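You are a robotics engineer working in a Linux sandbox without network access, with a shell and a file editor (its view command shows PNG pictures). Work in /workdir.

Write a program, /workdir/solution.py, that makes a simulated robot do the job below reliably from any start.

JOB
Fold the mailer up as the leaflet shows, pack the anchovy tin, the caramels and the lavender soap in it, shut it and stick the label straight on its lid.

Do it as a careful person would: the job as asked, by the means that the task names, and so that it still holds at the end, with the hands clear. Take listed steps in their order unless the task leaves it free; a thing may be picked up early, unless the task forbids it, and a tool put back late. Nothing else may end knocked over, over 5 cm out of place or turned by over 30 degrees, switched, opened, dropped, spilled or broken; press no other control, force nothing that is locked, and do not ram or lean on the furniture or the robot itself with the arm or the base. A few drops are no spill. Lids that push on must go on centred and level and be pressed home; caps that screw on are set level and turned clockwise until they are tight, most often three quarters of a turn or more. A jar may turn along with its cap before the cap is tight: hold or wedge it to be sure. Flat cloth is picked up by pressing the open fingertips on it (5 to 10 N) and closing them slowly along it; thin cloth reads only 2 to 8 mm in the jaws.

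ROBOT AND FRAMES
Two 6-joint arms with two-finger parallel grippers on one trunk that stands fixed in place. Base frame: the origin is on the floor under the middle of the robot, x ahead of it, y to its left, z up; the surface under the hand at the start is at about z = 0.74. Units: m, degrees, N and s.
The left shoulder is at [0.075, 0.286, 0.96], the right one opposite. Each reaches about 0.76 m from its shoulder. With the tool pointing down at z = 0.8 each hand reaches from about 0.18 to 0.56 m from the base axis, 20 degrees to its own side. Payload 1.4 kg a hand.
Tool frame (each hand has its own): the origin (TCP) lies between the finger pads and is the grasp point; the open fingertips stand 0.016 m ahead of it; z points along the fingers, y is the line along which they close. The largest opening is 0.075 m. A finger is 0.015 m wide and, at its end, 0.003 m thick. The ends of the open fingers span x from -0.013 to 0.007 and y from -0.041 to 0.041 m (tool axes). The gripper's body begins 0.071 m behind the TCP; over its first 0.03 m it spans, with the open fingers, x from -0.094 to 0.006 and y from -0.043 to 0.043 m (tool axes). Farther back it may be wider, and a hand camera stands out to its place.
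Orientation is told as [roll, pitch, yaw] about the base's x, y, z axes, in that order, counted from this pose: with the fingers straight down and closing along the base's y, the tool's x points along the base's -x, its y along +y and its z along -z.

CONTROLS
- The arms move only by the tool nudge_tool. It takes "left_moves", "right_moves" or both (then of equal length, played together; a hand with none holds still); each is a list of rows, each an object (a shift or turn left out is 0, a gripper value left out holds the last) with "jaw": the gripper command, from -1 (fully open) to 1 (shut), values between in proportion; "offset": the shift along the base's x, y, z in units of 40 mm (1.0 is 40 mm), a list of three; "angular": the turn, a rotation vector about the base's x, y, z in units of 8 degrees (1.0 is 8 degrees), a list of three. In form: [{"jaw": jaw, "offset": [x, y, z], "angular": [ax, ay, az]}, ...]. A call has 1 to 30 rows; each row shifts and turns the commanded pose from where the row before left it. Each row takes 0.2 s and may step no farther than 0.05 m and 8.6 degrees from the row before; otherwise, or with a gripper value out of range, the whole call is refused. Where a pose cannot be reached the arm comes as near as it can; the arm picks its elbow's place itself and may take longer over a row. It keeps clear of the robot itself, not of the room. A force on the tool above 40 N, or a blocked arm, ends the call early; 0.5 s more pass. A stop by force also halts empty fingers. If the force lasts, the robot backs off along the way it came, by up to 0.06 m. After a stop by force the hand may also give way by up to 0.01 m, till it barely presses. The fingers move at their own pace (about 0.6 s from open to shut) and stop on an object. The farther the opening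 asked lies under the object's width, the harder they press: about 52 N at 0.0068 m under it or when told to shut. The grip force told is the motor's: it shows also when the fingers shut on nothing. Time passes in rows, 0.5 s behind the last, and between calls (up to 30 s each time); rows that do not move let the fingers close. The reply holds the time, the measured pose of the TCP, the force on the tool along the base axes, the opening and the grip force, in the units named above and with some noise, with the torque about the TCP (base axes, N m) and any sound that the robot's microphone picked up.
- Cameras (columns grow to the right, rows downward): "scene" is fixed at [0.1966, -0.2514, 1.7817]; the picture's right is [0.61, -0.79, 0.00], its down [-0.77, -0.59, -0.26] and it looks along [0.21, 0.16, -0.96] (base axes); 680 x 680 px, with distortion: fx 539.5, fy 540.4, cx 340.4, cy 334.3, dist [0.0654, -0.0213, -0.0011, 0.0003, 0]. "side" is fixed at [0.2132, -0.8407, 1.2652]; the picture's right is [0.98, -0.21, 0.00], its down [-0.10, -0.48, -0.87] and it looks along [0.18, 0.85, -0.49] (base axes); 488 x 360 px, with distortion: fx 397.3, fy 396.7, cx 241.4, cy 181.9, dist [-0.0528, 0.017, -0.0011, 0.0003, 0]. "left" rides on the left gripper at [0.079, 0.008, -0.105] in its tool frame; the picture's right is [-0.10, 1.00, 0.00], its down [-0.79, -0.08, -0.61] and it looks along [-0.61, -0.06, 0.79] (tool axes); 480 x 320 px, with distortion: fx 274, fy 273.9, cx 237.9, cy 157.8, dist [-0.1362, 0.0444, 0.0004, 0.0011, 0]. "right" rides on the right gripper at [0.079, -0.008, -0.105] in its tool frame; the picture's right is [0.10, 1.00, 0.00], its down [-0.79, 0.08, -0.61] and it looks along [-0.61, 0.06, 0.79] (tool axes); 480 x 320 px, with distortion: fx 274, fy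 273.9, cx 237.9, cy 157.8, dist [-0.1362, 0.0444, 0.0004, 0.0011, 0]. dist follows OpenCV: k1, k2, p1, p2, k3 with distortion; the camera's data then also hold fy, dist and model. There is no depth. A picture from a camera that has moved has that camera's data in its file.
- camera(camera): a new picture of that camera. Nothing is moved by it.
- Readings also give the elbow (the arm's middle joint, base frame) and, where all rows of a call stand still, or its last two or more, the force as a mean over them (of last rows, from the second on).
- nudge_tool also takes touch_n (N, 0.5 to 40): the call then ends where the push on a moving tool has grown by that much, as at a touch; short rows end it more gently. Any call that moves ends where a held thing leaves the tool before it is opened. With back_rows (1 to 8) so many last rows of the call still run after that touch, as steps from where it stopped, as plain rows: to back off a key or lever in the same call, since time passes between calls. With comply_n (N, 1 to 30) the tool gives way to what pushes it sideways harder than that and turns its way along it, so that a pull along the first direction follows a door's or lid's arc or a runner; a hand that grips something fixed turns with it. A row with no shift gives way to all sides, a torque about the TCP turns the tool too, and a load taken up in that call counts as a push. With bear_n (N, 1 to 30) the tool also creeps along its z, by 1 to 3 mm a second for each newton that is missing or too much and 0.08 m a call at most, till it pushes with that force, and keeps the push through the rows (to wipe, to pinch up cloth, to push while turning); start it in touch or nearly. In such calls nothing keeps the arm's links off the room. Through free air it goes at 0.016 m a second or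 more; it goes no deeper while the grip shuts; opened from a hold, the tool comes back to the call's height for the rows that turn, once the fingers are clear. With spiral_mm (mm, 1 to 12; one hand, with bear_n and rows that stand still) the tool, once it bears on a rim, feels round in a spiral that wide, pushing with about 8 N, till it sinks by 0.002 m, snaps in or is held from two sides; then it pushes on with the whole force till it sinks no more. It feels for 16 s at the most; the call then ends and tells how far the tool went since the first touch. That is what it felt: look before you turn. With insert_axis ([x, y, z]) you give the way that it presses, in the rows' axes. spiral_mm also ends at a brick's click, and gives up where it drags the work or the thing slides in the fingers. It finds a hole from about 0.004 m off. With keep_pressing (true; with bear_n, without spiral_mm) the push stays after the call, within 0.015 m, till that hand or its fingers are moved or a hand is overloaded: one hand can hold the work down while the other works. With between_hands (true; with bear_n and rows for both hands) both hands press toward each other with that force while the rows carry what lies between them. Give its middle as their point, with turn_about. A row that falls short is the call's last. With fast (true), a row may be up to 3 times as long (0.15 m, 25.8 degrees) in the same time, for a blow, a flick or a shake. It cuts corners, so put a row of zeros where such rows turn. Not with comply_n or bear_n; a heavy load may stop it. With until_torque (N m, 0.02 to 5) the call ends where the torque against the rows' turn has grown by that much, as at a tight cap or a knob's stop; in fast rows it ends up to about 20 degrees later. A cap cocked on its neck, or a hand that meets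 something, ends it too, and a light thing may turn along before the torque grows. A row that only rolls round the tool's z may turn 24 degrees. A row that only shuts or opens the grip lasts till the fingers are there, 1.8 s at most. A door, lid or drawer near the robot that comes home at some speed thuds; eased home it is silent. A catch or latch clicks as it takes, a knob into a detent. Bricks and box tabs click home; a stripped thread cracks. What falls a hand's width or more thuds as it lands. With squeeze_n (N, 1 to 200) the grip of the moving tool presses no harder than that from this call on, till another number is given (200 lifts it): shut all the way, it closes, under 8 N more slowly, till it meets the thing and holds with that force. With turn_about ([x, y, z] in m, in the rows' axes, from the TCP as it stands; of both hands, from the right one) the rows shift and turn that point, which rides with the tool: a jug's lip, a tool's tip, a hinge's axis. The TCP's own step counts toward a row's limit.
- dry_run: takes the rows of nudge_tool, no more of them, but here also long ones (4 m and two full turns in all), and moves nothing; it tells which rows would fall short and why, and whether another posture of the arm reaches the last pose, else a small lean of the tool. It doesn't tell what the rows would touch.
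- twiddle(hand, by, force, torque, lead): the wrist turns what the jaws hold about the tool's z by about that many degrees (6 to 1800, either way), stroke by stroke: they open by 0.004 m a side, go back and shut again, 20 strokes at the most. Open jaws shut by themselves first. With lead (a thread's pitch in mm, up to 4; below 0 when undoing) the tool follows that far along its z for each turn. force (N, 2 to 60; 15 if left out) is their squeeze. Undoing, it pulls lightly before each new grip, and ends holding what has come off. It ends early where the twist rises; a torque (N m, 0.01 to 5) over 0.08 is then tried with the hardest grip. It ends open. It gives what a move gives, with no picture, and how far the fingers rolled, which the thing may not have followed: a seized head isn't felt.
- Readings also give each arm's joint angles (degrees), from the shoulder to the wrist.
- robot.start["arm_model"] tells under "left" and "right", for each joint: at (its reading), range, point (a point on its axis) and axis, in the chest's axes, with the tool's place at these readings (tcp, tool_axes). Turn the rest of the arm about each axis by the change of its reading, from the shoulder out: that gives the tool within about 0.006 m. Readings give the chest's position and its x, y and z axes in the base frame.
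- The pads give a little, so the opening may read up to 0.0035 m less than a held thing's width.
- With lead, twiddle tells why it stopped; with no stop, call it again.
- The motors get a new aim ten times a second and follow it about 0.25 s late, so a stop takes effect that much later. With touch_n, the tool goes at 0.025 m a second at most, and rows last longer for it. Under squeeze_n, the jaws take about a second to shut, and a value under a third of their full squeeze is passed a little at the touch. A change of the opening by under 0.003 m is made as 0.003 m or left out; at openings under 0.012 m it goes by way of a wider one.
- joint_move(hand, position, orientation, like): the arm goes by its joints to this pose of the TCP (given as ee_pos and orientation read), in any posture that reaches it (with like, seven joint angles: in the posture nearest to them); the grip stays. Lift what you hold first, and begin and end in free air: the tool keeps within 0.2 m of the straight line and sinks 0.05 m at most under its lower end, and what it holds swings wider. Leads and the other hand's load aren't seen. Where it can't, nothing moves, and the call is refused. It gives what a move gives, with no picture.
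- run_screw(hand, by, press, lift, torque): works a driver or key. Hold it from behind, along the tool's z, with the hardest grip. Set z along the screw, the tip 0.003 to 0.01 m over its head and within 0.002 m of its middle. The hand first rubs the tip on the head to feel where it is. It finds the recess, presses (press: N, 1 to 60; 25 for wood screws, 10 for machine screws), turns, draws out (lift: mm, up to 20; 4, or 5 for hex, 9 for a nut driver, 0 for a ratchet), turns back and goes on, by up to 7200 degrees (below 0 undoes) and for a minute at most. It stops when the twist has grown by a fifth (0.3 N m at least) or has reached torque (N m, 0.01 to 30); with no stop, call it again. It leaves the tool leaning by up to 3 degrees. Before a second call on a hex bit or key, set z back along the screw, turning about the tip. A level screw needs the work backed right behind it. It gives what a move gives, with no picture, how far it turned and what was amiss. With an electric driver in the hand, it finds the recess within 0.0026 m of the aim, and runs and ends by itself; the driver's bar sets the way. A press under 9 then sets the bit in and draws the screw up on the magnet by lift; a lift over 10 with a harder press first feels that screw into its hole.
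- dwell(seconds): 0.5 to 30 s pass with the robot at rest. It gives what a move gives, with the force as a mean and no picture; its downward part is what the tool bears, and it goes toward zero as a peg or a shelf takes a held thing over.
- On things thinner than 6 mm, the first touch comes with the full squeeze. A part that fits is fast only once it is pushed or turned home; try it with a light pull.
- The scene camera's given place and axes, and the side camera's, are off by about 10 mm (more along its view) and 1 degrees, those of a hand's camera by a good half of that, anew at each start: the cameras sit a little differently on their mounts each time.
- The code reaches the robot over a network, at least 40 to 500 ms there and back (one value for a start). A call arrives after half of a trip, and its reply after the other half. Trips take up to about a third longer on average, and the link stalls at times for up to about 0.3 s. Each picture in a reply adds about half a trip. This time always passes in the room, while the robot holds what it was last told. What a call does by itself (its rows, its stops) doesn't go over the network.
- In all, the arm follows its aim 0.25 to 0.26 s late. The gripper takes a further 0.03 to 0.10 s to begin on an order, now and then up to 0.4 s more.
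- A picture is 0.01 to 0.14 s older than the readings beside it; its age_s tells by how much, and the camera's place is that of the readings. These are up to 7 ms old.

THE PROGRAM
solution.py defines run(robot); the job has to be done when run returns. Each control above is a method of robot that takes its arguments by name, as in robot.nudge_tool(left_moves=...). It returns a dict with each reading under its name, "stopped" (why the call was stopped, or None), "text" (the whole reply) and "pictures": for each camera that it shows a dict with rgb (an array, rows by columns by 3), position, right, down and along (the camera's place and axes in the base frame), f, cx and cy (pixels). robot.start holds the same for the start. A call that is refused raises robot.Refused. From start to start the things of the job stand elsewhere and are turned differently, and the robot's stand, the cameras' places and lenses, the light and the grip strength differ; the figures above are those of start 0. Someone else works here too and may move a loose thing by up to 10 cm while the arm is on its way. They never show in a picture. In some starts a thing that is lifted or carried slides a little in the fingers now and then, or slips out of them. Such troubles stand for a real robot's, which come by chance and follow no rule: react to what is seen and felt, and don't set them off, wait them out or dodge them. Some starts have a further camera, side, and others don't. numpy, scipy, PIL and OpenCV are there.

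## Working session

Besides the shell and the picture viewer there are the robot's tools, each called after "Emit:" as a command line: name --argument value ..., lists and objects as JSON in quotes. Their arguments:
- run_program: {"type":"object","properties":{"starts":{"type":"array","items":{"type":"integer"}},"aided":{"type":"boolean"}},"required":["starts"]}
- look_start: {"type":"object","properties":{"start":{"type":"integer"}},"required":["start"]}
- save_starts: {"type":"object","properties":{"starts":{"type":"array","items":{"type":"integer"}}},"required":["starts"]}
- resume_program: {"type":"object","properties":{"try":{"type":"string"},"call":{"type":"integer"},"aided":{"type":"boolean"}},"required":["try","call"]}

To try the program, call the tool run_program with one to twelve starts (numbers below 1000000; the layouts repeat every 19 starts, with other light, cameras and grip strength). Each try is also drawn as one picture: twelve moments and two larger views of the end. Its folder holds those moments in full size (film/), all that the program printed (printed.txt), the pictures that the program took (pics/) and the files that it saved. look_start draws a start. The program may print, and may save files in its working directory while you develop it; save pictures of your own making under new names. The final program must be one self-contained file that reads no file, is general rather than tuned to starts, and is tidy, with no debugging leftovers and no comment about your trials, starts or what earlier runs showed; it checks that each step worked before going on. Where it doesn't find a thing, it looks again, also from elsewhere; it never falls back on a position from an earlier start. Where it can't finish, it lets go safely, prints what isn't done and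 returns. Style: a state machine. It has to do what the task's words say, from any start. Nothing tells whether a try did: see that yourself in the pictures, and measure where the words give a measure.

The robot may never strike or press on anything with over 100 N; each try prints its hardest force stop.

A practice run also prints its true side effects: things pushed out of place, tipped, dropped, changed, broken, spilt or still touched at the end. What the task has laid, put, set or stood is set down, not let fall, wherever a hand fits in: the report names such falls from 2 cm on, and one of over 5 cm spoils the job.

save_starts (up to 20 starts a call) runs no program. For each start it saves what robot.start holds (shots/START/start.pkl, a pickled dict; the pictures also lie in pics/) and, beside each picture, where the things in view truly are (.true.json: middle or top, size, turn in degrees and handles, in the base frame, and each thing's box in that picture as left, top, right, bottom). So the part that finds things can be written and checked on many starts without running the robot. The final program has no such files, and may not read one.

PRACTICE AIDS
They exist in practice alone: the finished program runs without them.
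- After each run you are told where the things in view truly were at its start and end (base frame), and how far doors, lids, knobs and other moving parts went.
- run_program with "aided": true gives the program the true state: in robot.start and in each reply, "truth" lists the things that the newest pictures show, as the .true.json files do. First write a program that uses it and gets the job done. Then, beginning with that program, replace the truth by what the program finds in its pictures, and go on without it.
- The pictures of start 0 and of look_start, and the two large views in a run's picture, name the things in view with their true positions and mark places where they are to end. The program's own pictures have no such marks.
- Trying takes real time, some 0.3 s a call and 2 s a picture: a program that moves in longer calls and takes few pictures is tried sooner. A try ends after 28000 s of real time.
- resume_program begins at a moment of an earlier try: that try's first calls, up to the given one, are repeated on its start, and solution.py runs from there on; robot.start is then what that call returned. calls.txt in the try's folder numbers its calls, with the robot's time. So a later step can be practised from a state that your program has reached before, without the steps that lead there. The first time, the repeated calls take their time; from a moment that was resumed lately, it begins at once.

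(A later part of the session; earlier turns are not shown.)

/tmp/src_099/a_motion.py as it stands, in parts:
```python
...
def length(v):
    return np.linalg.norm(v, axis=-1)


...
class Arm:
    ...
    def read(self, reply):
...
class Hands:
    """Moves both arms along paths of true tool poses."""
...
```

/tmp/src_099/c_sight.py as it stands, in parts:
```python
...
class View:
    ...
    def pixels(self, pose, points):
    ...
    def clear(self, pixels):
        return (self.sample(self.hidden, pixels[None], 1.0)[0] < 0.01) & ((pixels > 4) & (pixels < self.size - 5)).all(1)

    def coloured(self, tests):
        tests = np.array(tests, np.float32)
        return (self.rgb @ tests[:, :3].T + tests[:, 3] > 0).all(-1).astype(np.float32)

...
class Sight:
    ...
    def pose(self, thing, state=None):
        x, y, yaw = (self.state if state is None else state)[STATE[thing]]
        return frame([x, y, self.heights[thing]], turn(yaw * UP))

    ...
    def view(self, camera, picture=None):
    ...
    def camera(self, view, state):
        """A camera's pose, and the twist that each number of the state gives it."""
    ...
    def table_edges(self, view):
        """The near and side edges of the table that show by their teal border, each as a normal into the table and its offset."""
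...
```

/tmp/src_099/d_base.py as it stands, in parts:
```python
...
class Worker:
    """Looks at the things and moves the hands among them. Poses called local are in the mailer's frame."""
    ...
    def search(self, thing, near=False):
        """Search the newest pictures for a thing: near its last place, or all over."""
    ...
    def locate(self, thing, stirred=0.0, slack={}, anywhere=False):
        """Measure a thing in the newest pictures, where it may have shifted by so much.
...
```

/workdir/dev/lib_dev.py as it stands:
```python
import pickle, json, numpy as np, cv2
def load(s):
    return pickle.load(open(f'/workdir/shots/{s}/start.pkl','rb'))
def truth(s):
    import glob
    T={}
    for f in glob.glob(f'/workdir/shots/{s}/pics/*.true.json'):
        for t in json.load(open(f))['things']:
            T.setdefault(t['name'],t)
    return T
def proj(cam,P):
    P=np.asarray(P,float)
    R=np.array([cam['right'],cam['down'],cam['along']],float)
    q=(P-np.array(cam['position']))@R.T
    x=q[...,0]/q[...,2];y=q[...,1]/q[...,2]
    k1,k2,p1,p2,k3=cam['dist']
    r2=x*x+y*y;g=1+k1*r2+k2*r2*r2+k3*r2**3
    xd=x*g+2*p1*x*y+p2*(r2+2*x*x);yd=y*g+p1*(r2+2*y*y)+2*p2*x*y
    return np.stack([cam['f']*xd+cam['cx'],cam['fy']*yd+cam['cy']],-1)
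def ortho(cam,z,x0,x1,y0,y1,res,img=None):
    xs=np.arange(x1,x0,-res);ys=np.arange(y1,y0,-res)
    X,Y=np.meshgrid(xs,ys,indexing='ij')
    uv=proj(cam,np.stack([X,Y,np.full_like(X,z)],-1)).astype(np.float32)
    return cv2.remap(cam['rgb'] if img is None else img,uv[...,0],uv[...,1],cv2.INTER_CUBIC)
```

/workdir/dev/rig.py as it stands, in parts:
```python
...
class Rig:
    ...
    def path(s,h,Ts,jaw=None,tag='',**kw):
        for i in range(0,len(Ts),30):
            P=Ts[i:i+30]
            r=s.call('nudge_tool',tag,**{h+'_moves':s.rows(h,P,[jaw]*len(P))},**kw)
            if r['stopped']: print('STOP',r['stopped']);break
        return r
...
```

View /tmp/tiles_both.png

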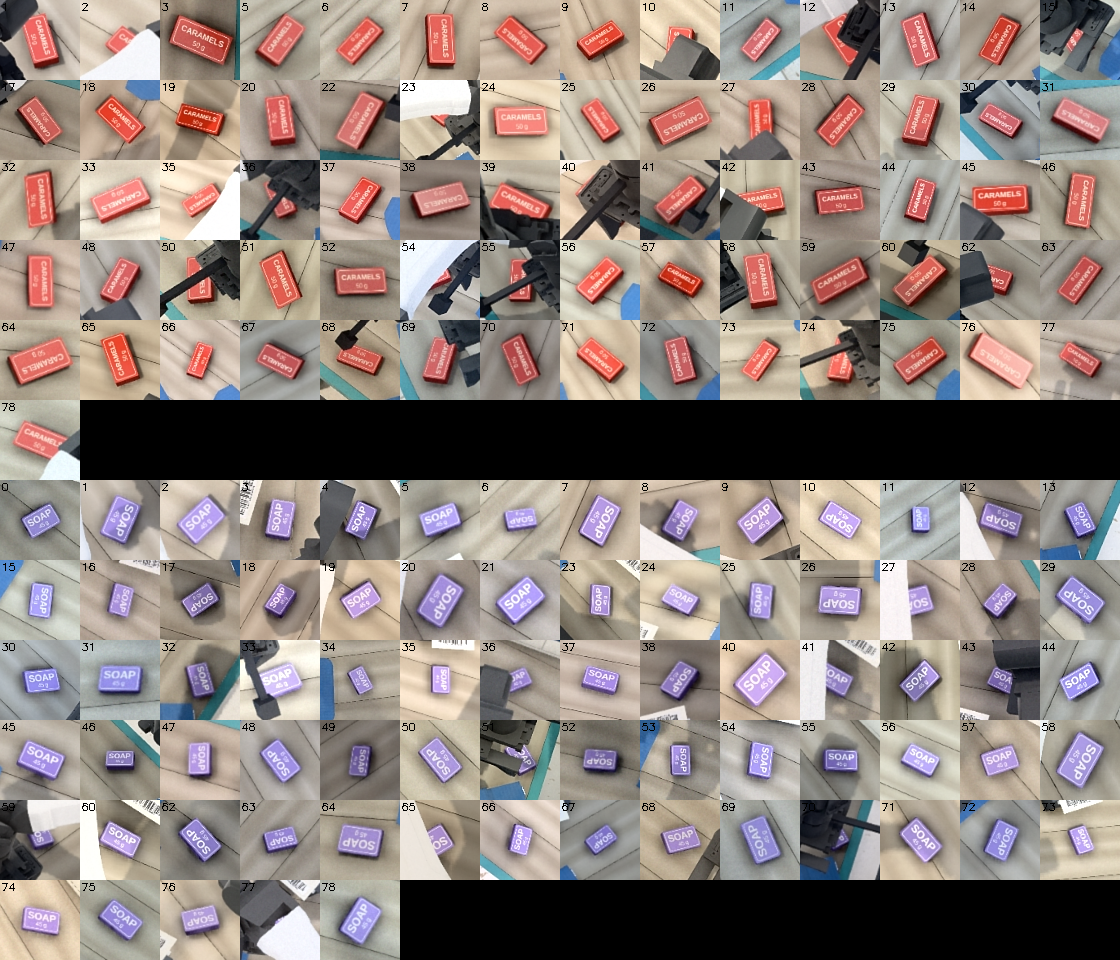

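```bash
cd /workdir/dev; cat ../src/a_motion.py
```

```text
import re
from collections import Counter, namedtuple
from contextlib import suppress
from types import SimpleNamespace

import numpy as np
import cv2
from scipy.spatial.transform import Rotation

HANDS = ("left", "right")
SIDE = {"left": 1.0, "right": -1.0}
OTHER = {"left": "right", "right": "left"}
TABLE = 0.74
OPEN, SHUT = -1.0, 1.0


class Trouble(Exception):
    """A step that could not be done."""


class Overload(Trouble):
    """The robot has stopped a move that pushed too hard."""


# ---------------------------------------------------------------- geometry

def length(v):
    return np.linalg.norm(v, axis=-1)


def unit(v):
    v = np.asarray(v, float)
    return v / length(v)[..., None]


def turn(v):
    """Rotation matrix of a rotation vector."""
    return cv2.Rodrigues(np.asarray(v, float))[0]


def rx(degrees):
    return turn([np.radians(degrees), 0, 0])


def ry(degrees):
    return turn([0, np.radians(degrees), 0])


def rz(degrees):
    return turn([0, 0, np.radians(degrees)])


def frame(p=(0, 0, 0), R=np.eye(3)):
    T = np.eye(4)
    T[:3, :3] = R
    T[:3, 3] = p
    return T


def inverse(T):
    return frame(-T[:3, :3].T @ T[:3, 3], T[:3, :3].T)


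def place(T, points):
    """Points as moved by a pose, or by each of a stack of poses."""
    shift = T[..., :3, 3] if T.ndim == 2 or np.ndim(points) == 1 else T[..., None, :3, 3]
    return np.asarray(points, float) @ np.swapaxes(T[..., :3, :3], -1, -2) + shift


def gap(A, B):
    """Shift and rotation vector that lead from pose B to pose A."""
    R = A[:3, :3] @ B[:3, :3].T
    axis = np.array([R[2, 1] - R[1, 2], R[0, 2] - R[2, 0], R[1, 0] - R[0, 1]]) / 2
    sine = np.sqrt(axis @ axis)
    angle = np.arctan2(sine, (np.trace(R) - 1) / 2)
    if angle > 3.0:
        return np.r_[A[:3, 3] - B[:3, 3], Rotation.from_matrix(R).as_rotvec()]
    return np.r_[A[:3, 3] - B[:3, 3], axis * (angle / sine if sine > 1e-9 else 1.0)]


def moved(T, step):
    return frame(T[:3, 3] + step[:3], turn(step[3:]) @ T[:3, :3])


def shifted(T, shift):
    return frame(T[:3, 3] + shift, T[:3, :3])


def wrap(degrees, period=360.0):
    return (degrees + period / 2) % period - period / 2


def heading(T):
    return np.degrees(np.arctan2(T[1, 0], T[0, 0]))


def on_table(x, y, yaw):
    return frame([x, y, TABLE], rz(yaw))


DOWN = np.diag([-1.0, 1.0, -1.0])
TIP = np.array([0.001, 0.0, 0.016])


def aim(yaw=0.0, ahead=0.0, leftward=0.0):
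    """Tool axes: fingers down, turned by yaw, then swung so that they point ahead and to the left."""
    return turn(np.radians([leftward, -ahead, 0])) @ rz(yaw) @ DOWN


def tip_at(point, R, tip=TIP):
    """The tool pose that puts a point of the tool, by default its tip, on a point."""
    return frame(np.asarray(point, float) - R @ tip, R)


def attitude(R):
    """The angles of aim that give these tool axes."""
    axis = np.cross([0, 0, -1.0], R[:, 2])
    sine = np.linalg.norm(axis)
    swing = axis * (np.arctan2(sine, -R[2, 2]) / sine if sine > 1e-9 else 1.0)
    return np.array([heading(turn(-swing) @ R @ DOWN), -np.degrees(swing[1]), np.degrees(swing[0])])


def line(A, B, step=0.03, swing=5.0):
    """Poses from A to B with the tip on a straight line; the wrist never turns round the back."""
    a, b = place(A, TIP), place(B, TIP)
    first, change = attitude(A[:3, :3]), attitude(B[:3, :3]) - attitude(A[:3, :3])
    n = int(max(1, np.ceil(np.linalg.norm(b - a) / step), np.ceil(np.linalg.norm(change * [0.7, 1, 1]) / swing)))
    return [tip_at(a + (b - a) * k / n, aim(*(first + change * k / n))) for k in range(1, n + 1)]


# ---------------------------------------------------------------- arms

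JOINTS = [0, 1, 3, 4, 5, 6]
WRIST = np.array([-0.044, 0.0, -0.1663, 1.0])  # where the last two axes meet, in the tool's frame
FRICTION = np.radians([0.35, 1.35, 1.15, 0.85, 0.8, 0.85])
SAG = np.radians([0.0, 0.0, 0.3, -0.1, 0.0, 0.0])
STIFFNESS = np.array([80.0, 80, 80, 10, 10, 10])
WRIST_SAG = np.radians([0, 0, 0, 1.0, 1.5, 0])
# Errors of an arm: joint zeros, gear ratios, give under weight, backlash, foot, camera mount.
ERROR_SIZES = np.r_[[0.03] * 6, [0.012] * 6, [0, 0.002, 0.003, 0.01, 0.01, 0], [0.002] * 6,
                    [0.003] * 3, [0.006] * 3, [0.005] * 3, [0.01] * 3] + 1e-9


class Arm:
    """Kinematics of one arm, its calibration, and the state of its command."""

    contact = TIP
    adrift = False
    leash = 0.048  # an arm that trails its command by much more than this, and its give under the push, counts as blocked

    def __init__(self, name, start):
        model, chest = start["arm_model"][name], np.array(start["chest position"])
        self.name = name
        self.zero = np.radians(model["at"])[JOINTS]
        self.limits = np.radians(model["range"])[JOINTS]
        self.points = np.array(model["point"])[JOINTS] + chest
        self.axes = np.array([unit(model["axis"][j]) for j in JOINTS])
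        self.lines = np.stack([np.c_[self.points, np.ones(6)], np.c_[self.axes, np.zeros(6)]], -1)
        self.twists = np.zeros((6, 4, 4))
        self.twists[:, :3, :3] = np.cross(self.axes[:, None], -np.eye(3))
        self.twists[:, :3, 3] = np.cross(self.points, self.axes)
        self.tool = frame(model["tcp"] + chest, Rotation.from_matrix(np.transpose(model["tool_axes"])).as_matrix())
        self.middle = np.radians([30, 35, 85, 55, 90, 0])
        self.errors = np.zeros(len(ERROR_SIZES))
        self.lead = np.c_[-SAG, FRICTION]
        self.doubt = np.tile(np.eye(2) * np.radians(0.4) ** 2, (6, 1, 1))
        self.read(start)
        self.restart()

    def chain(self, q):
        """The tool's pose, and a point and the direction of each joint's axis; q may be a stack."""
        angles = (q - self.zero)[..., None, None]
        turns = np.eye(4) + np.sin(angles) * self.twists + (1 - np.cos(angles)) * (self.twists @ self.twists)
        for j in range(1, 6):
            turns[..., j, :, :] = turns[..., j - 1, :, :] @ turns[..., j, :, :]
        lines = turns @ self.lines
        return turns[..., 5, :, :] @ self.tool, lines[..., :3, 0], lines[..., :3, 1]

    def posture(self, T):
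        """The joints, elbow up, for a stack of poses; beyond its reach the elbow comes out below zero."""
        T = inverse(self.foot(self.errors)) @ T
        s, z = SIDE[self.name], T[..., :3, 2]
        wrist = T[..., :3, :] @ WRIST - [0.06, s * 0.3, 0.96]
        swing = np.arctan2(wrist[..., 1], wrist[..., 0])
        ahead = np.stack([np.cos(swing), np.sin(swing), 0 * swing], -1)
        across = np.stack([-np.sin(swing), np.cos(swing), 0 * swing], -1)
        pitch = np.arctan2(-z[..., 2], (z * ahead).sum(-1))
        out = (wrist * ahead).sum(-1) - 0.02 - 0.074 * np.cos(pitch)
        up = wrist[..., 2] + 0.074 * np.sin(pitch)
        upper, fore, kink = 0.264, np.hypot(0.245, 0.06), np.arctan2(0.06, 0.245)
        cosine = (out ** 2 + up ** 2 - upper ** 2 - fore ** 2) / (2 * upper * fore)
        bend = np.arccos(np.clip(cosine, -1, 1))
        shoulder = np.arctan2(out, up) - np.arctan2(fore * np.sin(bend), upper + fore * np.cos(bend))
        elbow = bend + kink - 3 * np.maximum(cosine - 1, 0)
        top = ahead * np.sin(pitch)[..., None] + np.cos(pitch)[..., None] * [0, 0, 1.0]
        roll = np.arctan2((T[..., :3, 1] * top).sum(-1), -(T[..., :3, 0] * top).sum(-1))
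        sway = np.arcsin(np.clip((z * across).sum(-1), -1, 1))
        return np.stack([-s * swing, shoulder, elbow, pitch - shoulder - elbow + np.pi / 2, np.pi / 2 + s * sway, -s * roll], -1)

    def jacobian(self, q):
        T, points, axes = self.chain(q)
        r = T[:3, 3] - points
        return T, np.vstack([(axes[:, [1, 2, 0]] * r[:, [2, 0, 1]] - axes[:, [2, 0, 1]] * r[:, [1, 2, 0]]).T, axes.T])

    def weight(self, q):
        """Rough torque of the arm's weight about each joint."""
        T, points, axes = self.chain(q)
        centres = np.vstack([points[0], (points[1:5] + points[2:6]) / 2, place(T, [-0.035, 0, -0.11])])
        masses = 9.81 * np.array([0, 1.4, 1.0, 0.45, 0.4, 0.7])
        moments = np.cumsum((centres * masses[:, None])[::-1], 0)[::-1] - points * np.cumsum(masses[::-1])[::-1, None]
        return axes[:, 1] * moments[:, 0] - axes[:, 0] * moments[:, 1]

    def joint_errors(self, errors, q, weight, play):
        return errors[:6] + errors[6:12] * (q - self.middle) + errors[12:18] * weight + errors[18:24] * play

    @staticmethod
    def foot(errors):
        return frame(errors[24:27], turn(errors[27:30]))

    def true_pose(self, errors, q, weight, play):
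        return self.foot(errors) @ self.chain(q + self.joint_errors(errors, q, weight, play))[0]

    def recalibrate(self, errors):
        """Take new errors; the arm stays where it is."""
        self.errors = errors
        self.goal = self.true_pose(errors, self.goal_q, self.weight(self.goal_q), 0)

    def solve(self, T):
        """Joint readings at which the tool truly has the pose T."""
        q, T = self.posture(T), inverse(self.foot(self.errors)) @ T
        if self.room(q) > -10:
            now, J = self.jacobian(q)
            q = q + np.linalg.solve(J.T @ J + 1e-6 * np.eye(6), J.T @ gap(T, now))
        return q - self.joint_errors(self.errors, q - self.errors[:6], self.weight(q), 0)

    def room(self, q):
        """Degrees left to the nearest joint limit, or to the stretched elbow."""
        return np.degrees(np.minimum(np.minimum(q - self.limits[:, 0], self.limits[:, 1] - q).min(-1), q[..., 2] - np.radians(20)))

    def slack(self, q):
        """Room (m) to the end of the reach and to the joints' limits, where a degree counts as 3 mm."""
        return np.minimum((self.room(q - self.errors[:6]) - 2.5) * 0.003, 0.516 * (1 - np.cos((q[..., 2] - 0.24) / 2)) - 0.008)

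    def read(self, reply):
        R = Rotation.from_euler("xyz", reply[self.name + "_orientation"], degrees=True).as_matrix() @ DOWN
        self.read_pose = frame(reply[self.name + "_ee_pos"], R)
        q = np.radians(reply[self.name + "_joint angles"])[JOINTS]
        T, J = self.jacobian(q)
        trust = np.array([10, 10, 10, 1, 1, 1.0])
        J = J * trust[:, None]
        self.q = q + np.linalg.solve(J.T @ J + np.eye(6), J.T @ (gap(self.read_pose, T) * trust))
        self.opening = reply[self.name + "_opening"]
        self.force = np.array(reply[self.name + "_ft_force"])

    @property
    def pose(self):
        return self.true_pose(self.errors, self.q, self.weight(self.q), self.play)

    @property
    def tip(self):
        return place(self.pose, TIP)

    def restart(self):
        """Take the command to stand where the arm is."""
        self.command, self.goal_q = self.read_pose.copy(), self.q.copy()
        self.play, self.push, self.before = np.zeros(6), np.zeros(3), self.q.copy()
        self.goal = self.pose

    def wanted(self):
        return self.goal_q - self.errors[18:24] * self.play

    def order(self):
        """The command that leads the joints by their friction, their sag and the push that is asked."""
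        q = self.wanted()
        lead = self.lead[:, 0] + self.play * self.lead[:, 1] - WRIST_SAG * self.weight(q)
        give = self.levers(q).T @ self.push / STIFFNESS
        shares = np.linspace(0, 1, 41)
        trails = length((lead + np.outer(shares, give)) @ self.jacobian(q)[1][:3].T)
        give *= shares[trails < self.leash + 0.0037 * length(self.push)].max(initial=0.0)
        return self.chain(np.clip(q + lead + give, self.limits[:, 0] + 0.04, self.limits[:, 1] - 0.04))[0]

    def levers(self, q):
        T, points, axes = self.chain(q)
        return np.cross(axes, place(T, self.contact) - points).T

    def felt(self):
        """The force with which the tip pushes, from how far the joints are held back."""
        levers = self.levers(self.q)
        torque = (self.wanted() - self.q) * STIFFNESS + levers.T @ self.push
        trust = 1 / (FRICTION * STIFFNESS)
        return np.linalg.lstsq(levers.T * trust[:, None], torque * trust, rcond=None)[0]

    def plan(self, path, push=None):
        """The commands for a path of true poses; push is one force to ramp to, or one for each pose."""
        push = np.zeros(3) if push is None else np.asarray(push, float)
        pushes = push if push.ndim == 2 else np.linspace(self.push, push, len(path) + 1)[1:]
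        joints, commands = [self.solve(T) for T in path], []
        if self.room(np.array(joints)).min() < min(1.5, self.room(self.goal_q) - 0.5):
            raise Trouble(f"the {self.name} hand can't reach {np.round(path[-1][:3, 3], 3)}")
        for T, q, self.push in zip(path, joints, pushes):
            self.play = np.clip(self.play + (q - self.goal_q) / np.radians(0.15), -1, 1)
            self.goal, self.goal_q = T, q
            commands.append(self.order())
        return commands

    def learn(self):
        """After a move in free air: refine by how much each joint has to be led."""
        miss, went = self.wanted() - self.q, self.q - self.before
        drift = np.radians(0.04 + 0.15 * min(1.0, np.abs(went).max() / 0.3)) ** 2
        for j in range(6):
            self.doubt[j] += np.eye(2) * drift
            sliding = went[j] * self.play[j] > np.radians(0.15)
            if abs(self.play[j]) > 0.9 and (sliding or miss[j] * self.play[j] > 0) and abs(miss[j]) < 0.05:
                row = np.array([1.0, self.play[j]])
                gain = self.doubt[j] @ row / (row @ self.doubt[j] @ row + np.radians(0.13) ** 2)
                self.lead[j] = np.clip(self.lead[j] + gain * miss[j], [-0.017, 0.0], [0.017, 0.044])
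                self.doubt[j] -= np.outer(gain, row @ self.doubt[j])

    def correct(self):
        """The command that takes up what the joints still lack."""
        miss = self.wanted() - self.q
        self.play = np.where(np.abs(miss) > np.radians([0.1, 0.15, 0.15, 0.25, 0.25, 0.4]), np.sign(miss), self.play)
        return self.order()

    def miss(self):
        return gap(self.goal, self.pose)


class Hands:
    """Moves both arms along paths of true tool poses."""

    carrying = False

    def __init__(self, robot):
        self.robot = robot
        self.arms = {h: Arm(h, robot.start) for h in HANDS}
        self.reply = robot.start
        self.heard = ""

    def __getitem__(self, hand):
        return self.arms[hand]

    def call(self, tool, **arguments):
        reply = getattr(self.robot, tool)(**arguments)
        self.heard += "".join(row for row in reply["text"].splitlines() if row.startswith("heard"))
        if "left_ee_pos" in reply:
            self.reply = reply
            for arm in self.arms.values():
                arm.read(reply)
        return reply

    def send(self, commands, jaws=None, free=False, **options):
        """Play lists of commands, one for each hand that moves; free says that they end in free air."""
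        count = max(len(c) for c in commands.values())
        commands = {h: [self[h].command] + c + c[-1:] * (count - len(c)) for h, c in commands.items()}
        jaws = {h: np.pad(np.atleast_1d(j), (0, count), "edge") for h, j in (jaws or {}).items() if j is not None}
        rows = []
        for k in range(count):
            steps = {h: gap(c[k + 1], c[k]) for h, c in commands.items()}
            parts = int(max(max(length(s[:3]) / 0.048, length(s[3:]) / 0.145) for s in steps.values())) + 1
            rows += [{h: (s / parts, {"jaw": float(jaws[h][k])} if h in jaws else {}) for h, s in steps.items()}] * parts
        for h in commands:
            self[h].before = self[h].q.copy()
        while rows:
            played = self.play(rows[:30], **options)
            if played is None:
                if max(length(gap(c[-1], self[h].command) * [1, 1, 1, 0.2, 0.2, 0.2]) for h, c in commands.items()) > 0.04:
                    raise Trouble("an arm fell short of its path")
                break
            rows = rows[played:]
        for h in commands:
            if free and not self[h].adrift:
                self[h].learn()

    def play(self, rows, **options):
        """Play rows, each a step and a jaw for the hands that move. Gives how many are done, or None if one fell short.

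        Card that springs from between the fingers stops the arms, and so does a push that takes too long a lead;
        they then take up their commands again.
        """
        reply = self.call("nudge_tool", **{h + "_moves": [{"offset": (row[h][0][:3] / 0.04).tolist(), **row[h][1],
                                                           "angular": (np.degrees(row[h][0][3:]) / 8).tolist()} for row in rows]
                                           for h in rows[0]}, **options)
        stop = reply["stopped"]
        short = re.search(r"(\w+) hand out of reach.*?row (\d+).*?short by ([\d.]+) m", reply["text"])
        last = re.search(r"row (\d+)", stop or "")
        played = int(last[1] if last else short[2] if short else len(rows))
        for h in rows[0]:
            for k, row in enumerate(rows[:played], 1):
                lost = float(short[3]) if short and short[1] == h and k == played else 0.0
                self[h].command = moved(self[h].command, row[h][0] * max(0.0, 1 - lost / (length(row[h][0][:3]) + 1e-9)))
        for h, arm in self.arms.items():
            arm.adrift |= bool(stop or short and h in rows[0])
        strained = [arm for h, arm in self.arms.items() if f"({h} hand): the arm was blocked" in (stop or "")
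                    and played == len(rows) < 30 and length(arm.push) > 4 and arm.leash > 0.033]
        if stop and not strained and (self.carrying or "left the tool" not in stop):
            for arm in self.arms.values():
                arm.restart()
            raise (Overload if "passed its limit" in stop else Trouble)(stop)
        if stop:
            for arm in strained:
                arm.leash -= 0.005
                arm.command = arm.order()
            commands = {h: [arm.command] * 2 for h, arm in self.arms.items()}
            for arm in self.arms.values():
                arm.command = arm.read_pose.copy()
            self.send(commands)
        return None if short and not stop else played

    def ease(self, hand):
        """Take the lead out of the command: the hand stays where it is, and pushes no more."""
        arm, command = self[hand], self[hand].command
        arm.restart()
        arm.command = command
        self.send({hand: line(command, arm.order(), 0.015) + [arm.order()] * 2})

    def anchor(self, hand):
        """In free air: make sure that the command stands where it is thought to."""
        arm = self[hand]
        angles = Rotation.from_matrix(arm.command[:3, :3] @ DOWN).as_euler("xyz", degrees=True)
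        try:
            self.call("joint_move", hand=hand, position=arm.command[:3, 3].tolist(), orientation=angles.tolist(),
                      like=self.reply[hand + "_joint angles"])
            arm.adrift = False
        except self.robot.Refused:
            arm.adrift = True

    def follow(self, paths, jaws=None, rest=0, pushes=None, **options):
        commands = {h: self[h].plan(path, (pushes or {}).get(h)) for h, path in paths.items()}
        self.send({h: c + c[-1:] * rest for h, c in commands.items()}, jaws, **options)

    def go(self, hand, *poses, step=0.03, jaw=None, rest=0, push=None, **options):
        """Straight lines through the poses, slowly over the last stretch."""
        path = [self[hand].goal]
        for T in poses:
            path += line(path[-1], T, step)
        path[-1:] = line(path[-2], path[-1], 0.0101)
        self.follow({hand: path[1:]}, {hand: jaw}, rest, {hand: push}, **options)

    def press(self, hand, push, rows=3):
        """Stay, and push with this force."""
        self.follow({hand: [self[hand].goal] * rows}, pushes={hand: push})

    def settle(self, hand, within=0.0012, tries=3):
        """In free air: correct the command till the tip is where it should be."""
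        arm = self[hand]
        for _ in range(tries):
            miss = arm.miss()
            if np.linalg.norm(miss[:3]) < within and np.linalg.norm(miss[3:]) < 0.015:
                break
            self.send({hand: [arm.correct()] * 2}, free=True)

    def limber(self):
        """Rock all joints a little, to learn their friction."""
        middle = {h: np.clip(arm.goal_q, arm.limits[:, 0] + 0.12, arm.limits[:, 1] - 0.12) for h, arm in self.arms.items()}
        for sign in (1, -1, 1, -1):
            paths = {}
            for h, arm in self.arms.items():
                end = middle[h] + sign * np.radians([2, 2, -2, 2, 2, 2])
                paths[h] = [arm.true_pose(arm.errors, q, arm.weight(q), 0) for q in np.linspace(arm.goal_q, end, 5)[1:]]
            self.follow(paths, rest=1, free=True)

    def grip(self, hand, jaw, **options):
        self.send({hand: [self[hand].command] * 2}, {hand: jaw}, **options)

    def picture(self, camera):
        return self.call("camera", camera=camera)["pictures"][camera]
```

```bash
cd /workdir/dev; cat > col3.py <<'EOF'
"""Detector on all saved starts: search score, share, error; scene camera alone"""
import sys;sys.path.insert(0,'/workdir/dev')
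from devrun import *
from sol import *
from lib_dev import load,truth
import json,time
from multiprocessing import Pool
cv2.setNumThreads(1)
VAR=sys.argv[1] if len(sys.argv)>1 else ''
if VAR: exec(open(VAR).read())
THINGS=os.environ.get('TH','anchovy tin,caramels,lavender soap,feeder,leaflet').split(',')
def one(s):
    St=load(s);T=truth(s)
    rb=types.SimpleNamespace(start=St)
    w=Worker(Hands(rb));out={}
    w.views=[w.sight.view(c,St['pictures'][c]) for c in w.sight.cameras if c=='scene' or os.environ.get('ALL')]
    sc=[]
    f=w.sight.find
    def find(*a,**k):
        r=f(*a,**k);sc.append(r);return r
    w.sight.find=find
    for n in ['mailer']+THINGS:
        if n=='leaflet':
            w.search(n);out[n]=(sc[-1][1],0,0,0,1);continue
        w.marks=[]
        sh=w.locate(n,0.004,anywhere=True)
        t=T.get('label' if n=='feeder' else n)
        if t is None: continue
        p=sc[-1][0]
        e=length(w.sight.pose(n)[:2,3]-t['centre'][:2])*1e3 if sh else -1
        se=length(p[:2,3]-t['centre'][:2])*1e3 if p is not None else 999
        v=w.views[0];vis=v.clear(v.pixels(w.sight.camera(v,w.sight.state)[0],np.array(t['centre'])+np.array([[0,0,0],[.03,0,0],[-.03,0,0],[0,.03,0],[0,-.03,0]]))).mean()
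        out[n]=(sc[-1][1],sh,e,se,vis)
    return s,out
if __name__=='__main__':
    R=dict(Pool(2).map(one,range(79)))
    for n in ['mailer']+THINGS:
        L=[(s,*r[n]) for s,r in R.items() if n in r]
        vis=[l for l in L if l[5]==1 or n=='mailer']
        print(n,len(vis),'score pct',np.round(np.percentile([l[1] for l in vis],[0,5,25,50])*100),'share',np.round(np.percentile([l[2] for l in vis],[0,5,25,50])*100))
        print('   worst:',' '.join('%d:%.2f/%.2f/e%.0f/%.0f'%l[:5] for l in sorted(vis,key=lambda l:min(l[1],l[2] or l[1]*(n=='leaflet')))[:7]))
        print('   false:',' '.join('%d:%.2f/%.2f/e%.0f/%.0f'%l[:5] for l in sorted([l for l in L if l[4]>45],key=lambda l:-l[1])[:6]))
EOF
time python col3.py
```

```text
mailer 79 score pct [30. 44. 60. 72.] share [ 0.  0. 88. 89.]
   worst: 4:0.30/0.00/e-1/15 42:0.42/0.00/e-1/10 61:0.41/0.00/e-1/16 70:0.44/0.00/e-1/5 78:0.44/0.00/e-1/14 12:0.46/0.89/e21/28 0:0.46/0.90/e8/4
   false: 
anchovy tin 50 score pct [14. 16. 57. 72.] share [ 0.  0. 67. 81.]
   worst: 10:0.15/0.00/e-1/171 19:0.56/0.00/e-1/478 24:0.14/0.00/e-1/581 33:0.17/0.00/e-1/590 35:0.32/0.00/e-1/11 47:0.41/0.00/e-1/3 51:0.42/0.00/e-1/18
   false: 5:0.63/0.71/e396/395 19:0.56/0.00/e-1/478 74:0.53/0.00/e-1/466 9:0.48/0.00/e-1/370 60:0.46/0.00/e-1/521 41:0.45/0.00/e-1/511
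caramels 46 score pct [15. 39. 67. 73.] share [ 0.  0. 90. 90.]
   worst: 17:0.45/0.00/e-1/13 24:0.37/0.00/e-1/11 38:0.17/0.00/e-1/4 76:0.15/0.00/e-1/298 48:0.46/0.90/e17/19 33:0.49/0.90/e12/11 31:0.53/0.90/e15/18
   false: 54:0.18/0.00/e-1/570 21:0.17/0.00/e-1/212 2:0.16/0.00/e-1/239 10:0.16/0.00/e-1/51 78:0.16/0.00/e-1/294 42:0.16/0.00/e-1/267
lavender soap 53 score pct [58. 63. 72. 78.] share [90. 90. 90. 90.]
   worst: 54:0.58/0.90/e23/24 21:0.62/0.90/e20/18 11:0.63/0.90/e19/20 56:0.64/0.90/e13/13 3:0.66/0.90/e11/11 40:0.66/0.90/e5/4 35:0.68/0.90/e8/9
   false: 51:0.17/0.00/e-1/130 14:0.16/0.00/e-1/843 12:0.16/0.00/e-1/503 33:0.16/0.00/e-1/69 61:0.16/0.00/e-1/568 43:0.16/0.00/e-1/501
feeder 71 score pct [64. 71. 80. 83.] share [70. 78. 83. 84.]
   worst: 45:0.64/0.85/e11/10 60:0.64/0.90/e13/16 12:0.66/0.90/e26/27 68:0.68/0.83/e14/13 40:0.77/0.70/e5/4 11:0.73/0.90/e21/21 35:0.76/0.77/e9/8
   false: 22:0.30/0.00/e-1/258
leaflet 79 score pct [23. 36. 45. 47.] share [0. 0. 0. 0.]
   worst: 60:0.23/0.00/e0/0 33:0.30/0.00/e0/0 68:0.34/0.00/e0/0 40:0.36/0.00/e0/0 2:0.36/0.00/e0/0 24:0.38/0.00/e0/0 9:0.39/0.00/e0/0
   false: 
real	2m52.467s
user	5m36.604s
sys	0m2.862s
```

```bash
cd /workdir/dev; cat > col4.py <<'EOF'
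import sys;sys.path.insert(0,'/workdir/dev')
from devrun import *
from sol import *
from lib_dev import load,truth
VAR=os.environ.get('VAR')
if VAR: exec(open(VAR).read())
n=sys.argv[1];ims=[]
for s in map(int,sys.argv[2:]):
    St=load(s);w=Worker(Hands(types.SimpleNamespace(start=St)));v=w.sight.view('scene',St['pictures']['scene'])
    m=v.coloured(COLOURS[n][0])>0;im=St['pictures']['scene']['rgb'].copy();im[m]=(255,0,255);im[v.hidden>0]//=2
    p,sc=w.sight.find([v],n,AREAS[n],YAWS[n]);u=v.pixels(v.told,p[:3,3]);cv2.circle(im,(int(u[0]),int(u[1])),25,(0,255,0),2);cv2.putText(im,'%d %.2f'%(s,sc),(5,25),0,.9,(0,160,0),2)
    ims.append(cv2.resize(im,(450,450),interpolation=cv2.INTER_AREA))
while len(ims)%3: ims.append(ims[0]*0)
cv2.imwrite('/tmp/c4.png',np.vstack([np.hstack(ims[i:i+3]) for i in range(0,len(ims),3)])[...,::-1])
EOF
python col4.py 'anchovy tin' 5 19 74 9 60 41
```

```text
(no output)
```

View /tmp/c4.png

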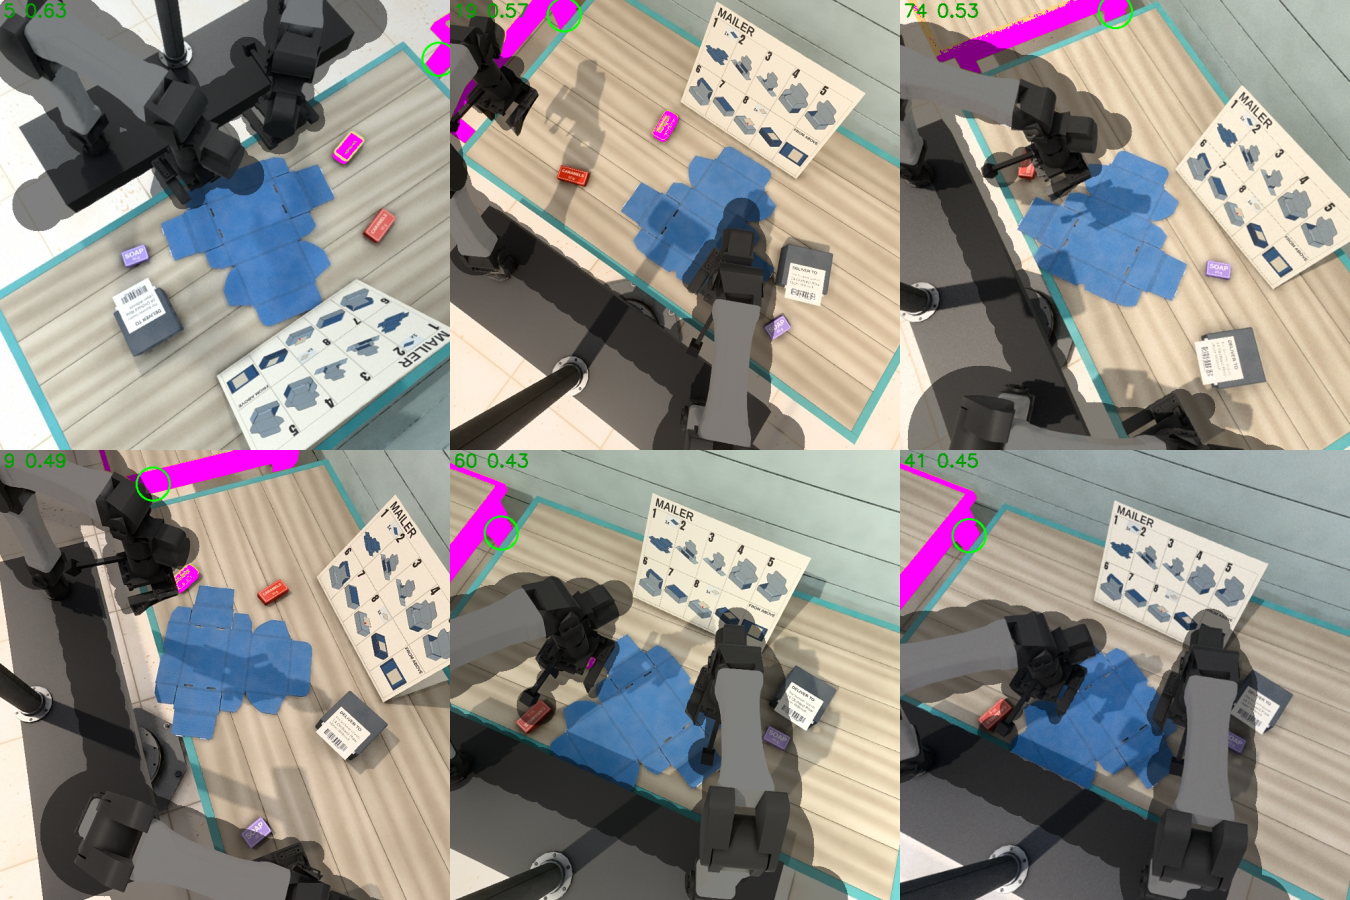

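```bash
cd /workdir/dev; cat > col5.py <<'EOF'
import sys;sys.path.insert(0,'/workdir/dev')
from devrun import *
from sol import *
from lib_dev import load,truth
for s in range(38):
    St=load(s);T=truth(s);w=Worker(Hands(types.SimpleNamespace(start=St)));v=w.sight.view('scene',St['pictures']['scene'])
    E=w.sight.table_edges(v)
    print(s,[(round(np.degrees(np.arctan2(n[1],n[0]))),round(o*1e3)) for n,o in E],[tuple(int(x*1e3) for x in T[n]['centre'][:2]) for n in GOODS if n in T])
EOF
python col5.py; cat ../src/f_pack.py
```

```text
0 [(-1, 213), (89, -678), (-90, -684)] [(647, 217), (363, 350), (340, -371)]
1 [(0, 162), (-91, -828)] [(459, 404), (498, 548), (343, -112)]
2 [(0, 204), (-90, -804)] [(638, 305), (456, 469), (386, -253)]
3 [(-1, 171), (89, -711)] [(454, 213), (236, 249), (434, -362)]
4 [(90, -645)] [(199, 458), (388, 367), (271, -293)]
5 [(1, 201), (91, -744), (-88, -624)] [(393, 273), (613, 199), (326, -370)]
6 [(0, 309), (90, -492), (-91, -855)] [(453, 552), (615, 441), (480, -251)]
7 [(0, 219), (-90, -765)] [(377, 377), (592, 329), (614, -123)]
8 [(1, 246), (90, -576)] [(375, 447), (614, 415), (337, -286)]
9 [(0, 273), (-90, -603)] [(397, 310), (633, 180), (362, -424)]
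10 [(-2, 264), (-90, -852)] [(540, 411), (525, 599), (454, -160)]
11 [(0, 195), (91, -588), (-90, -771)] [(471, 585), (285, 364), (427, -344)]
12 [(0, 231), (-90, -741)] [(534, 307), (347, 400), (478, -255)]
13 [(0, 219), (90, -609), (-90, -771)] [(361, 457), (493, 484), (268, -131)]
14 [(0, 195), (91, -678), (-93, -753)] [(443, 373), (598, 280), (349, -236)]
15 [(0, 258), (90, -708), (-90, -639)] [(525, 335), (364, 210), (447, -347)]
16 [(0, 264), (90, -567), (-90, -759)] [(565, 548), (393, 486), (484, -262)]
17 [(0, 189), (90, -741), (-90, -621)] [(430, 351), (312, 268), (624, -251)]
18 [(0, 216), (90, -651), (-90, -690)] [(507, 402), (603, 294), (647, -118)]
19 [(0, 207), (90, -693), (-90, -648)] [(647, 217), (363, 350), (340, -371)]
20 [(-1, 171), (-90, -843)] [(459, 404), (498, 548), (343, -112)]
21 [(0, 198), (-90, -804)] [(639, 304), (457, 469), (386, -253)]
22 [(-1, 156), (-90, -600)] [(454, 213), (236, 249), (434, -362)]
23 [(-90, -723)] [(199, 458), (388, 367), (271, -293)]
24 [(-1, 222), (90, -735)] [(393, 273), (613, 199), (326, -370)]
25 [(1, 309), (90, -492), (-90, -864)] [(453, 552), (615, 441), (480, -251)]
26 [(0, 204)] [(377, 377), (592, 329), (614, -124)]
27 [(0, 246), (92, -585), (-90, -768)] [(375, 447), (614, 415), (337, -286)]
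28 [(0, 273), (89, -726)] [(397, 310), (633, 180), (362, -424)]
29 [(0, 261), (-90, -843)] [(540, 411), (525, 599), (454, -160)]
30 [(0, 240), (-88, -786)] [(471, 585), (285, 364), (427, -344)]
31 [(0, 267)] [(534, 307), (347, 400), (478, -255)]
32 [(-1, 210), (88, -567)] [(361, 457), (493, 484), (268, -131)]
33 [(0, 222)] [(443, 373), (598, 279), (349, -236)]
34 [(0, 258), (90, -711), (-90, -651)] [(525, 335), (364, 210), (447, -347)]
35 [(0, 264), (90, -567), (-88, -756)] [(565, 548), (393, 486), (484, -262)]
36 [(0, 216), (90, -729), (-90, -615)] [(430, 351), (312, 268), (624, -251)]
37 [(0, 189), (-90, -723)] [(507, 402), (603, 294), (647, -118)]


# ---------------------------------------------------------------- the goods

GRASP = tip_at([-0.003, 0, 0.006], aim(0, 28, 0))  # the tool in the frame of a thing that it holds


def rim(name):
    """Points round a good, in its own frame."""
    corners = rectangle(*GOODS[name]["size"][:2])
    return np.c_[np.vstack([corners, (corners + np.roll(corners, 1, 0)) / 2]), [0.009] * 8]


class Packer(Folder):
    """The moves that carry the goods."""

    def __init__(self, hands):
        super().__init__(hands)
        self.carried, self.origin, self.stowed, self.huddled = None, None, {}, False

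    def find_good(self, name, stirred=0.002):
        self.take_views()
        if not self.locate(name, stirred):
            self.seek([name])

    def near_good(self, name, tool, jaw=OPEN):
        """Travel to a pose in a good's frame, and make sure there that it has stayed."""
        hand, aimed = GOODS[name]["hand"], self.sight.pose(name) @ tool
        self.travel(hand, aimed, 0.09, jaw)
        self.take_views([hand, "scene"])
        if not self.locate(name, 0.002) or length((self.sight.pose(name) @ tool - aimed)[:3, 3]) > 0.015:
            raise Moved(f"the {name} has moved")

    def grasps(self, name, poses):
        """For poses of a good, the better of the two ways to take it, in its own frame, and the room that this leaves."""
        router, ways = self.router(GOODS[name]["hand"], OPEN, but=[name]), np.array([GRASP, frame(R=rz(180)) @ GRASP])
        rooms = np.array([np.minimum(router.room(poses @ way), router.room(poses @ shifted(way, 0.07 * UP))) for way in ways])
        return ways[rooms.argmax(0)], rooms.max(0)

    def places(self, name, turned=False):
        """Places on the table where a good could lie and be taken, and how much room it would have on a straight way there."""
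        here, s = self.sight.pose(name), SIDE[GOODS[name]["hand"]]
        spots = plane(0.2, 0.6, 0.0, 0.64, TABLE, 0.025).reshape(-1, 3) * [1, s, 1]
        spots = spots[np.all([spots @ normal > offset + 0.06 for normal, offset in self.edges + [(AHEAD, 0.1)]], 0)]
        outward = np.degrees(np.arctan2(spots[:, 1] - s * 0.3, spots[:, 0] - 0.06))
        poses = np.array([frame(spot, rz(yaw) if turned else here[:3, :3]) for spot, yaw in zip(spots, outward)])
        slabs = self.solids(name) + [Slab(self.box @ T, PANELS[panel][3], CARD) for panel, T in self.panels().items()]
        points = np.linspace(place(here, rim(name)), place(poses, rim(name)), 12)
        rooms = np.min([np.minimum(slab.distance(points), slab.distance(points - 0.008 * UP)).min(-1) for slab in slabs], 0)
        fit = (rooms[-1] > 0.03) & (self.grasps(name, poses)[1] > 0.018)
        return poses[fit], rooms[1:, fit].min(0) - min(rooms[0, 0] - 0.002, 0.008)

    def dragging(self, name, spots):
        """The tool poses that take a good to the first of some spots to which the hand has a free way, or else to the best."""
        hand, here, top = GOODS[name]["hand"], self.sight.pose(name)[:3, 3], GOODS[name]["size"][2] * UP
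        router, outward = self.router(hand, SHUT, but=[name]), np.degrees(np.arctan2(here[1] - SIDE[hand] * 0.3, here[0] - 0.06))
        leans = [(lean, lean) for lean in (25, 35, 12, 48, 0, -15, -30, -42)] + [(35, 10), (35, -15), (25, -10), (48, 10), (-30, 10)]
        ways = []
        for to in spots:
            points = np.linspace(here, to, int(length(to - here) / 0.015) + 3) + top
            paths = np.array([[tip_at(p, rz(outward + yaw) @ aim(roll, lean, 0)) for p, lean in zip(points, np.linspace(*ends, len(points)))]
                              for roll in (0, 70, -70) for yaw in (0, -25, 25, -50, 50, -70, 70) for ends in leans])
            rooms = [min(0.022, router.room([*path, shifted(path[0], 0.05 * UP), shifted(path[-1], 0.03 * UP)]).min()) for path in paths]
            ways.append((max(rooms), paths[np.argmax(rooms)]))
            if max(rooms) > 0.014:
                break
        self.trace(f"drag {len(ways)} of {len(spots)} room {max(way[0] for way in ways) * 1e3:.0f}")
        return max(ways, key=lambda way: way[0])[1]

    def drag(self, name, spots):
        """Slide a good along the table to one of some spots, with the fingertips pressed on its top."""
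        hand, here, path = GOODS[name]["hand"], self.sight.pose(name), self.dragging(name, spots)
        self.near_good(name, inverse(here) @ shifted(path[0], 0.025 * UP), SHUT if name in self.stowed else OPEN)
        start = shifted(path[0], self.sight.pose(name)[:3, 3] - here[:3, 3])
        self.hands.go(hand, shifted(start, 0.01 * UP), step=0.006, jaw=SHUT, rest=3, squeeze_n=200)
        self.hands.go(hand, start, step=0.004, push=-4 * UP, rest=1)
        path = [start] + [T for A, B in zip([start, *path[1:]], path[1:]) for T in line(A, B, 0.008)]
        self.take_along([hand], np.array(path) @ inverse(start))
        self.trace("dragged", hand)
        self.lift_off([hand])
        self.sight.suppose(name, frame([*place(path[-1], TIP)[:2], here[2, 3]], here[:3, :3]), 0.004, 10)
        self.rise(hand, 0.09)
        self.hands.grip(hand, OPEN)
        self.find_good(name)

    def fetch(self, name):
        """Draw a good to where it can be taken, if it can't be where it lies."""
        for _ in range(3):
            here = self.sight.pose(name)
            if self.grasps(name, here[None])[1][0] > 0.008:
                return
            poses, room = self.places(name)
            self.expect(len(poses), f"there is no place to take the {name} from")
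            costs = length(poses[:, :3, 3] - here[:3, 3]) - 30 * np.minimum(room, 0) - 6 * np.minimum(room, 0.012)
            self.drag(name, poses[costs.argsort()[:12:2], :3, 3])

    def holding(self, name):
        return abs(self.hands[GOODS[name]["hand"]].opening - GOODS[name]["size"][1]) < 0.008

    def pick(self, name):
        hand = GOODS[name]["hand"]
        self.fetch(name)
        grasp = self.grasps(name, self.sight.pose(name)[None])[0][0]
        self.near_good(name, shifted(grasp, 0.035 * UP))
        tool = self.sight.pose(name) @ grasp
        self.hands.go(hand, shifted(tool, 0.022 * UP), tool, step=0.008, rest=1, free=True)
        self.hands.settle(hand)
        self.hands.grip(hand, SHUT, squeeze_n=14)
        self.carried, self.origin = name, self.sight.pose(name)
        self.trace(f"gripped {self.hands[hand].opening}", hand)
        self.expect(self.holding(name), f"the {name} isn't in the jaws")
        del self.sight.heights[name]
        self.loads[hand], self.hands.carrying = place(inverse(GRASP), rim(name) * [0.85, 0.75, 1]), True

    def put(self, name, pose, height, lean=0.0, aside=0.0):
        """Carry a good at a height and set it down; with a lean, its one long edge comes first."""
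        hand, width = GOODS[name]["hand"], GOODS[name]["size"][1]
        tool = pose @ frame(UP * width / 2 * np.sin(np.radians(abs(lean))), rx(lean)) @ GRASP
        self.travel(hand, shifted(tool, aside * pose[:3, 1] + 0.026 * UP), height)
        self.expect(self.holding(name), f"the {name} has slipped out")
        self.hands.settle(hand, 0.002, 2)
        self.hands.go(hand, shifted(tool, aside * pose[:3, 1] + 0.008 * UP), shifted(tool, 0.005 * UP), step=0.004)
        self.hands.go(hand, tool, step=0.003, push=-1.5 * UP, rest=1)
        self.trace(f"set {self.hands[hand].opening}", hand)
        self.release(hand, width + 0.005)
        self.hands.go(hand, shifted(tool, pose[:3, :3] @ rx(lean) @ (0.025 * UP)), step=0.007)
        self.sight.suppose(name, pose, 0.004, 4)
        self.rise(hand, 0.09)

    def release(self, hand, opening):
        self.hands.carrying = False
        self.loads.pop(hand, None)
        self.hands.grip(hand, jaws_at(min(opening, 0.075)), squeeze_n=200)

    def clear_away(self, name, busy):
        """Move a good away from some points: slide it if there is a free way, else carry it."""
        self.find_good(name)
        for turned in (False, True):
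            poses, room = self.places(name, turned)
            apart = length(poses[:, None, :2, 3] - busy[:, :2]).min(1, initial=1.0)
            worth = np.minimum(apart, 0.2) - 0.15 * length(poses[:, :3, 3] - self.sight.pose(name)[:3, 3])
            free = (room > 0) & (apart > 0.11)
            if not turned and free.any():
                return self.drag(name, poses[free][(-worth[free]).argsort()[:32:4], :3, 3])
        self.expect(len(poses), f"there is no place to put the {name} aside")
        self.pick(name)
        self.put(name, poses[worth.argmax()], 0.035)

    @staticmethod
    def bed(name):
        return frame([0.004, GOODS[name]["bed"], CARD])

    def inside(self, name):
        return name in self.sight.heights and (abs(place(inverse(self.box) @ self.sight.pose(name), rim(name))[:, :2]) < [0.064, 0.096]).all()

    def pack(self, name):
        hand = GOODS[name]["hand"]
        if hand not in self.loads:
            self.find_good(name)
        if not self.inside(name):
            if hand not in self.loads:
                self.pick(name)
            self.approach(hand, self.bed(name) @ shifted(GRASP, 0.085 * UP), 0.095)
            self.put(name, self.box @ self.bed(name), 0.0, GOODS[name]["lean"], GOODS[name]["aside"])
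            self.find_good(name, 0.004)
        self.expect(self.inside(name), f"the {name} doesn't lie in the mailer")
        self.stow(name)

    def stow(self, name):
        self.stowed[name] = inverse(self.box) @ self.sight.pose(name)
        del self.sight.heights[name]

    def huddle(self):
        """Draw the goods off the sides and the front, where the wings and the tuck flap have to go down."""
        for name, local in self.stowed.items():
            self.sight.suppose(name, self.box @ local)
        try:
            for name in [*GOODS, *GOODS]:
                self.take_views()
                seen = self.locate(name, 0.005)
                edges = place(inverse(self.box) @ self.sight.pose(name), rim(name))[:, :2]
                low, high = edges.min(0), edges.max(0)
                if seen and (low[0] < -0.051 or max(-low[1], high[1]) > 0.079):
                    shift = np.maximum([-0.046, -0.073] - low, 0) + np.minimum([0.06, 0.073] - high, 0)
                    self.drag(name, [self.sight.pose(name)[:3, 3] + self.box[:3, :2] @ shift])
                    self.park(GOODS[name]["hand"])
        finally:
            for name in GOODS:
                self.stow(name)
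        self.huddled = True
```

```bash
cd /workdir/dev; cat > /tmp/v1.py <<'EOF'
COLOURS.update({
    "anchovy tin": ([[0.5, 0.5, -1.22, -0.08], [-0.7, 1, 0, 0]], [0.5, 0.5, -1], 0.13),
    "caramels": ([[1, -1.15, 0, -0.07], [1, 0, -1.2, 0], [0, -1, 1, 0.17]], [1, -1, 0], 0.13),
    "lavender soap": ([[0, -1.08, 1, -0.04], [1, -0.97, 0, 0], [-1, 0, 1, 0]], [0.5, -1, 0.5], 0.07)})
EOF
time TH='anchovy tin,caramels,lavender soap' python col3.py /tmp/v1.py
```

```text
mailer 79 score pct [30. 44. 60. 72.] share [ 0.  0. 88. 89.]
   worst: 4:0.30/0.00/e-1/15 42:0.42/0.00/e-1/10 61:0.41/0.00/e-1/16 70:0.44/0.00/e-1/5 78:0.44/0.00/e-1/14 12:0.46/0.89/e21/28 0:0.46/0.90/e8/4
   false: 
anchovy tin 49 score pct [62. 78. 89. 90.] share [ 0. 59. 81. 84.]
   worst: 24:0.62/0.00/e-1/15 64:0.78/0.52/e6/9 72:0.89/0.55/e17/16 75:0.90/0.66/e14/14 37:0.89/0.69/e19/21 49:0.91/0.69/e17/16 11:0.76/0.83/e18/18
   false: 74:0.58/0.54/e466/468 36:0.50/0.00/e-1/472 41:0.47/0.00/e-1/504 60:0.46/0.00/e-1/519 54:0.44/0.00/e-1/348 55:0.33/0.00/e-1/369
caramels 46 score pct [63. 80. 91. 93.] share [80. 90. 90. 90.]
   worst: 48:0.63/0.90/e15/13 17:0.65/0.90/e15/15 30:0.80/0.90/e25/25 76:0.80/0.80/e24/23 66:0.89/0.90/e16/14 33:0.89/0.90/e12/11 44:0.90/0.90/e5/6
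   false: 10:0.23/0.00/e-1/51 12:0.19/0.00/e-1/53 54:0.18/0.00/e-1/570 21:0.17/0.00/e-1/211 2:0.17/0.00/e-1/237 23:0.16/0.00/e-1/167
lavender soap 52 score pct [69. 79. 85. 87.] share [90. 90. 90. 90.]
   worst: 54:0.69/0.90/e23/24 11:0.78/0.90/e19/20 21:0.79/0.90/e21/22 40:0.79/0.90/e5/4 10:0.79/0.90/e11/11 44:0.81/0.90/e1/0 35:0.81/0.90/e8/9
   false: 51:0.17/0.00/e-1/127 14:0.16/0.00/e-1/846 12:0.16/0.00/e-1/503 61:0.16/0.00/e-1/568 43:0.16/0.00/e-1/504 65:0.16/0.00/e-1/200
real	2m9.863s
user	4m13.179s
sys	0m1.500s
```

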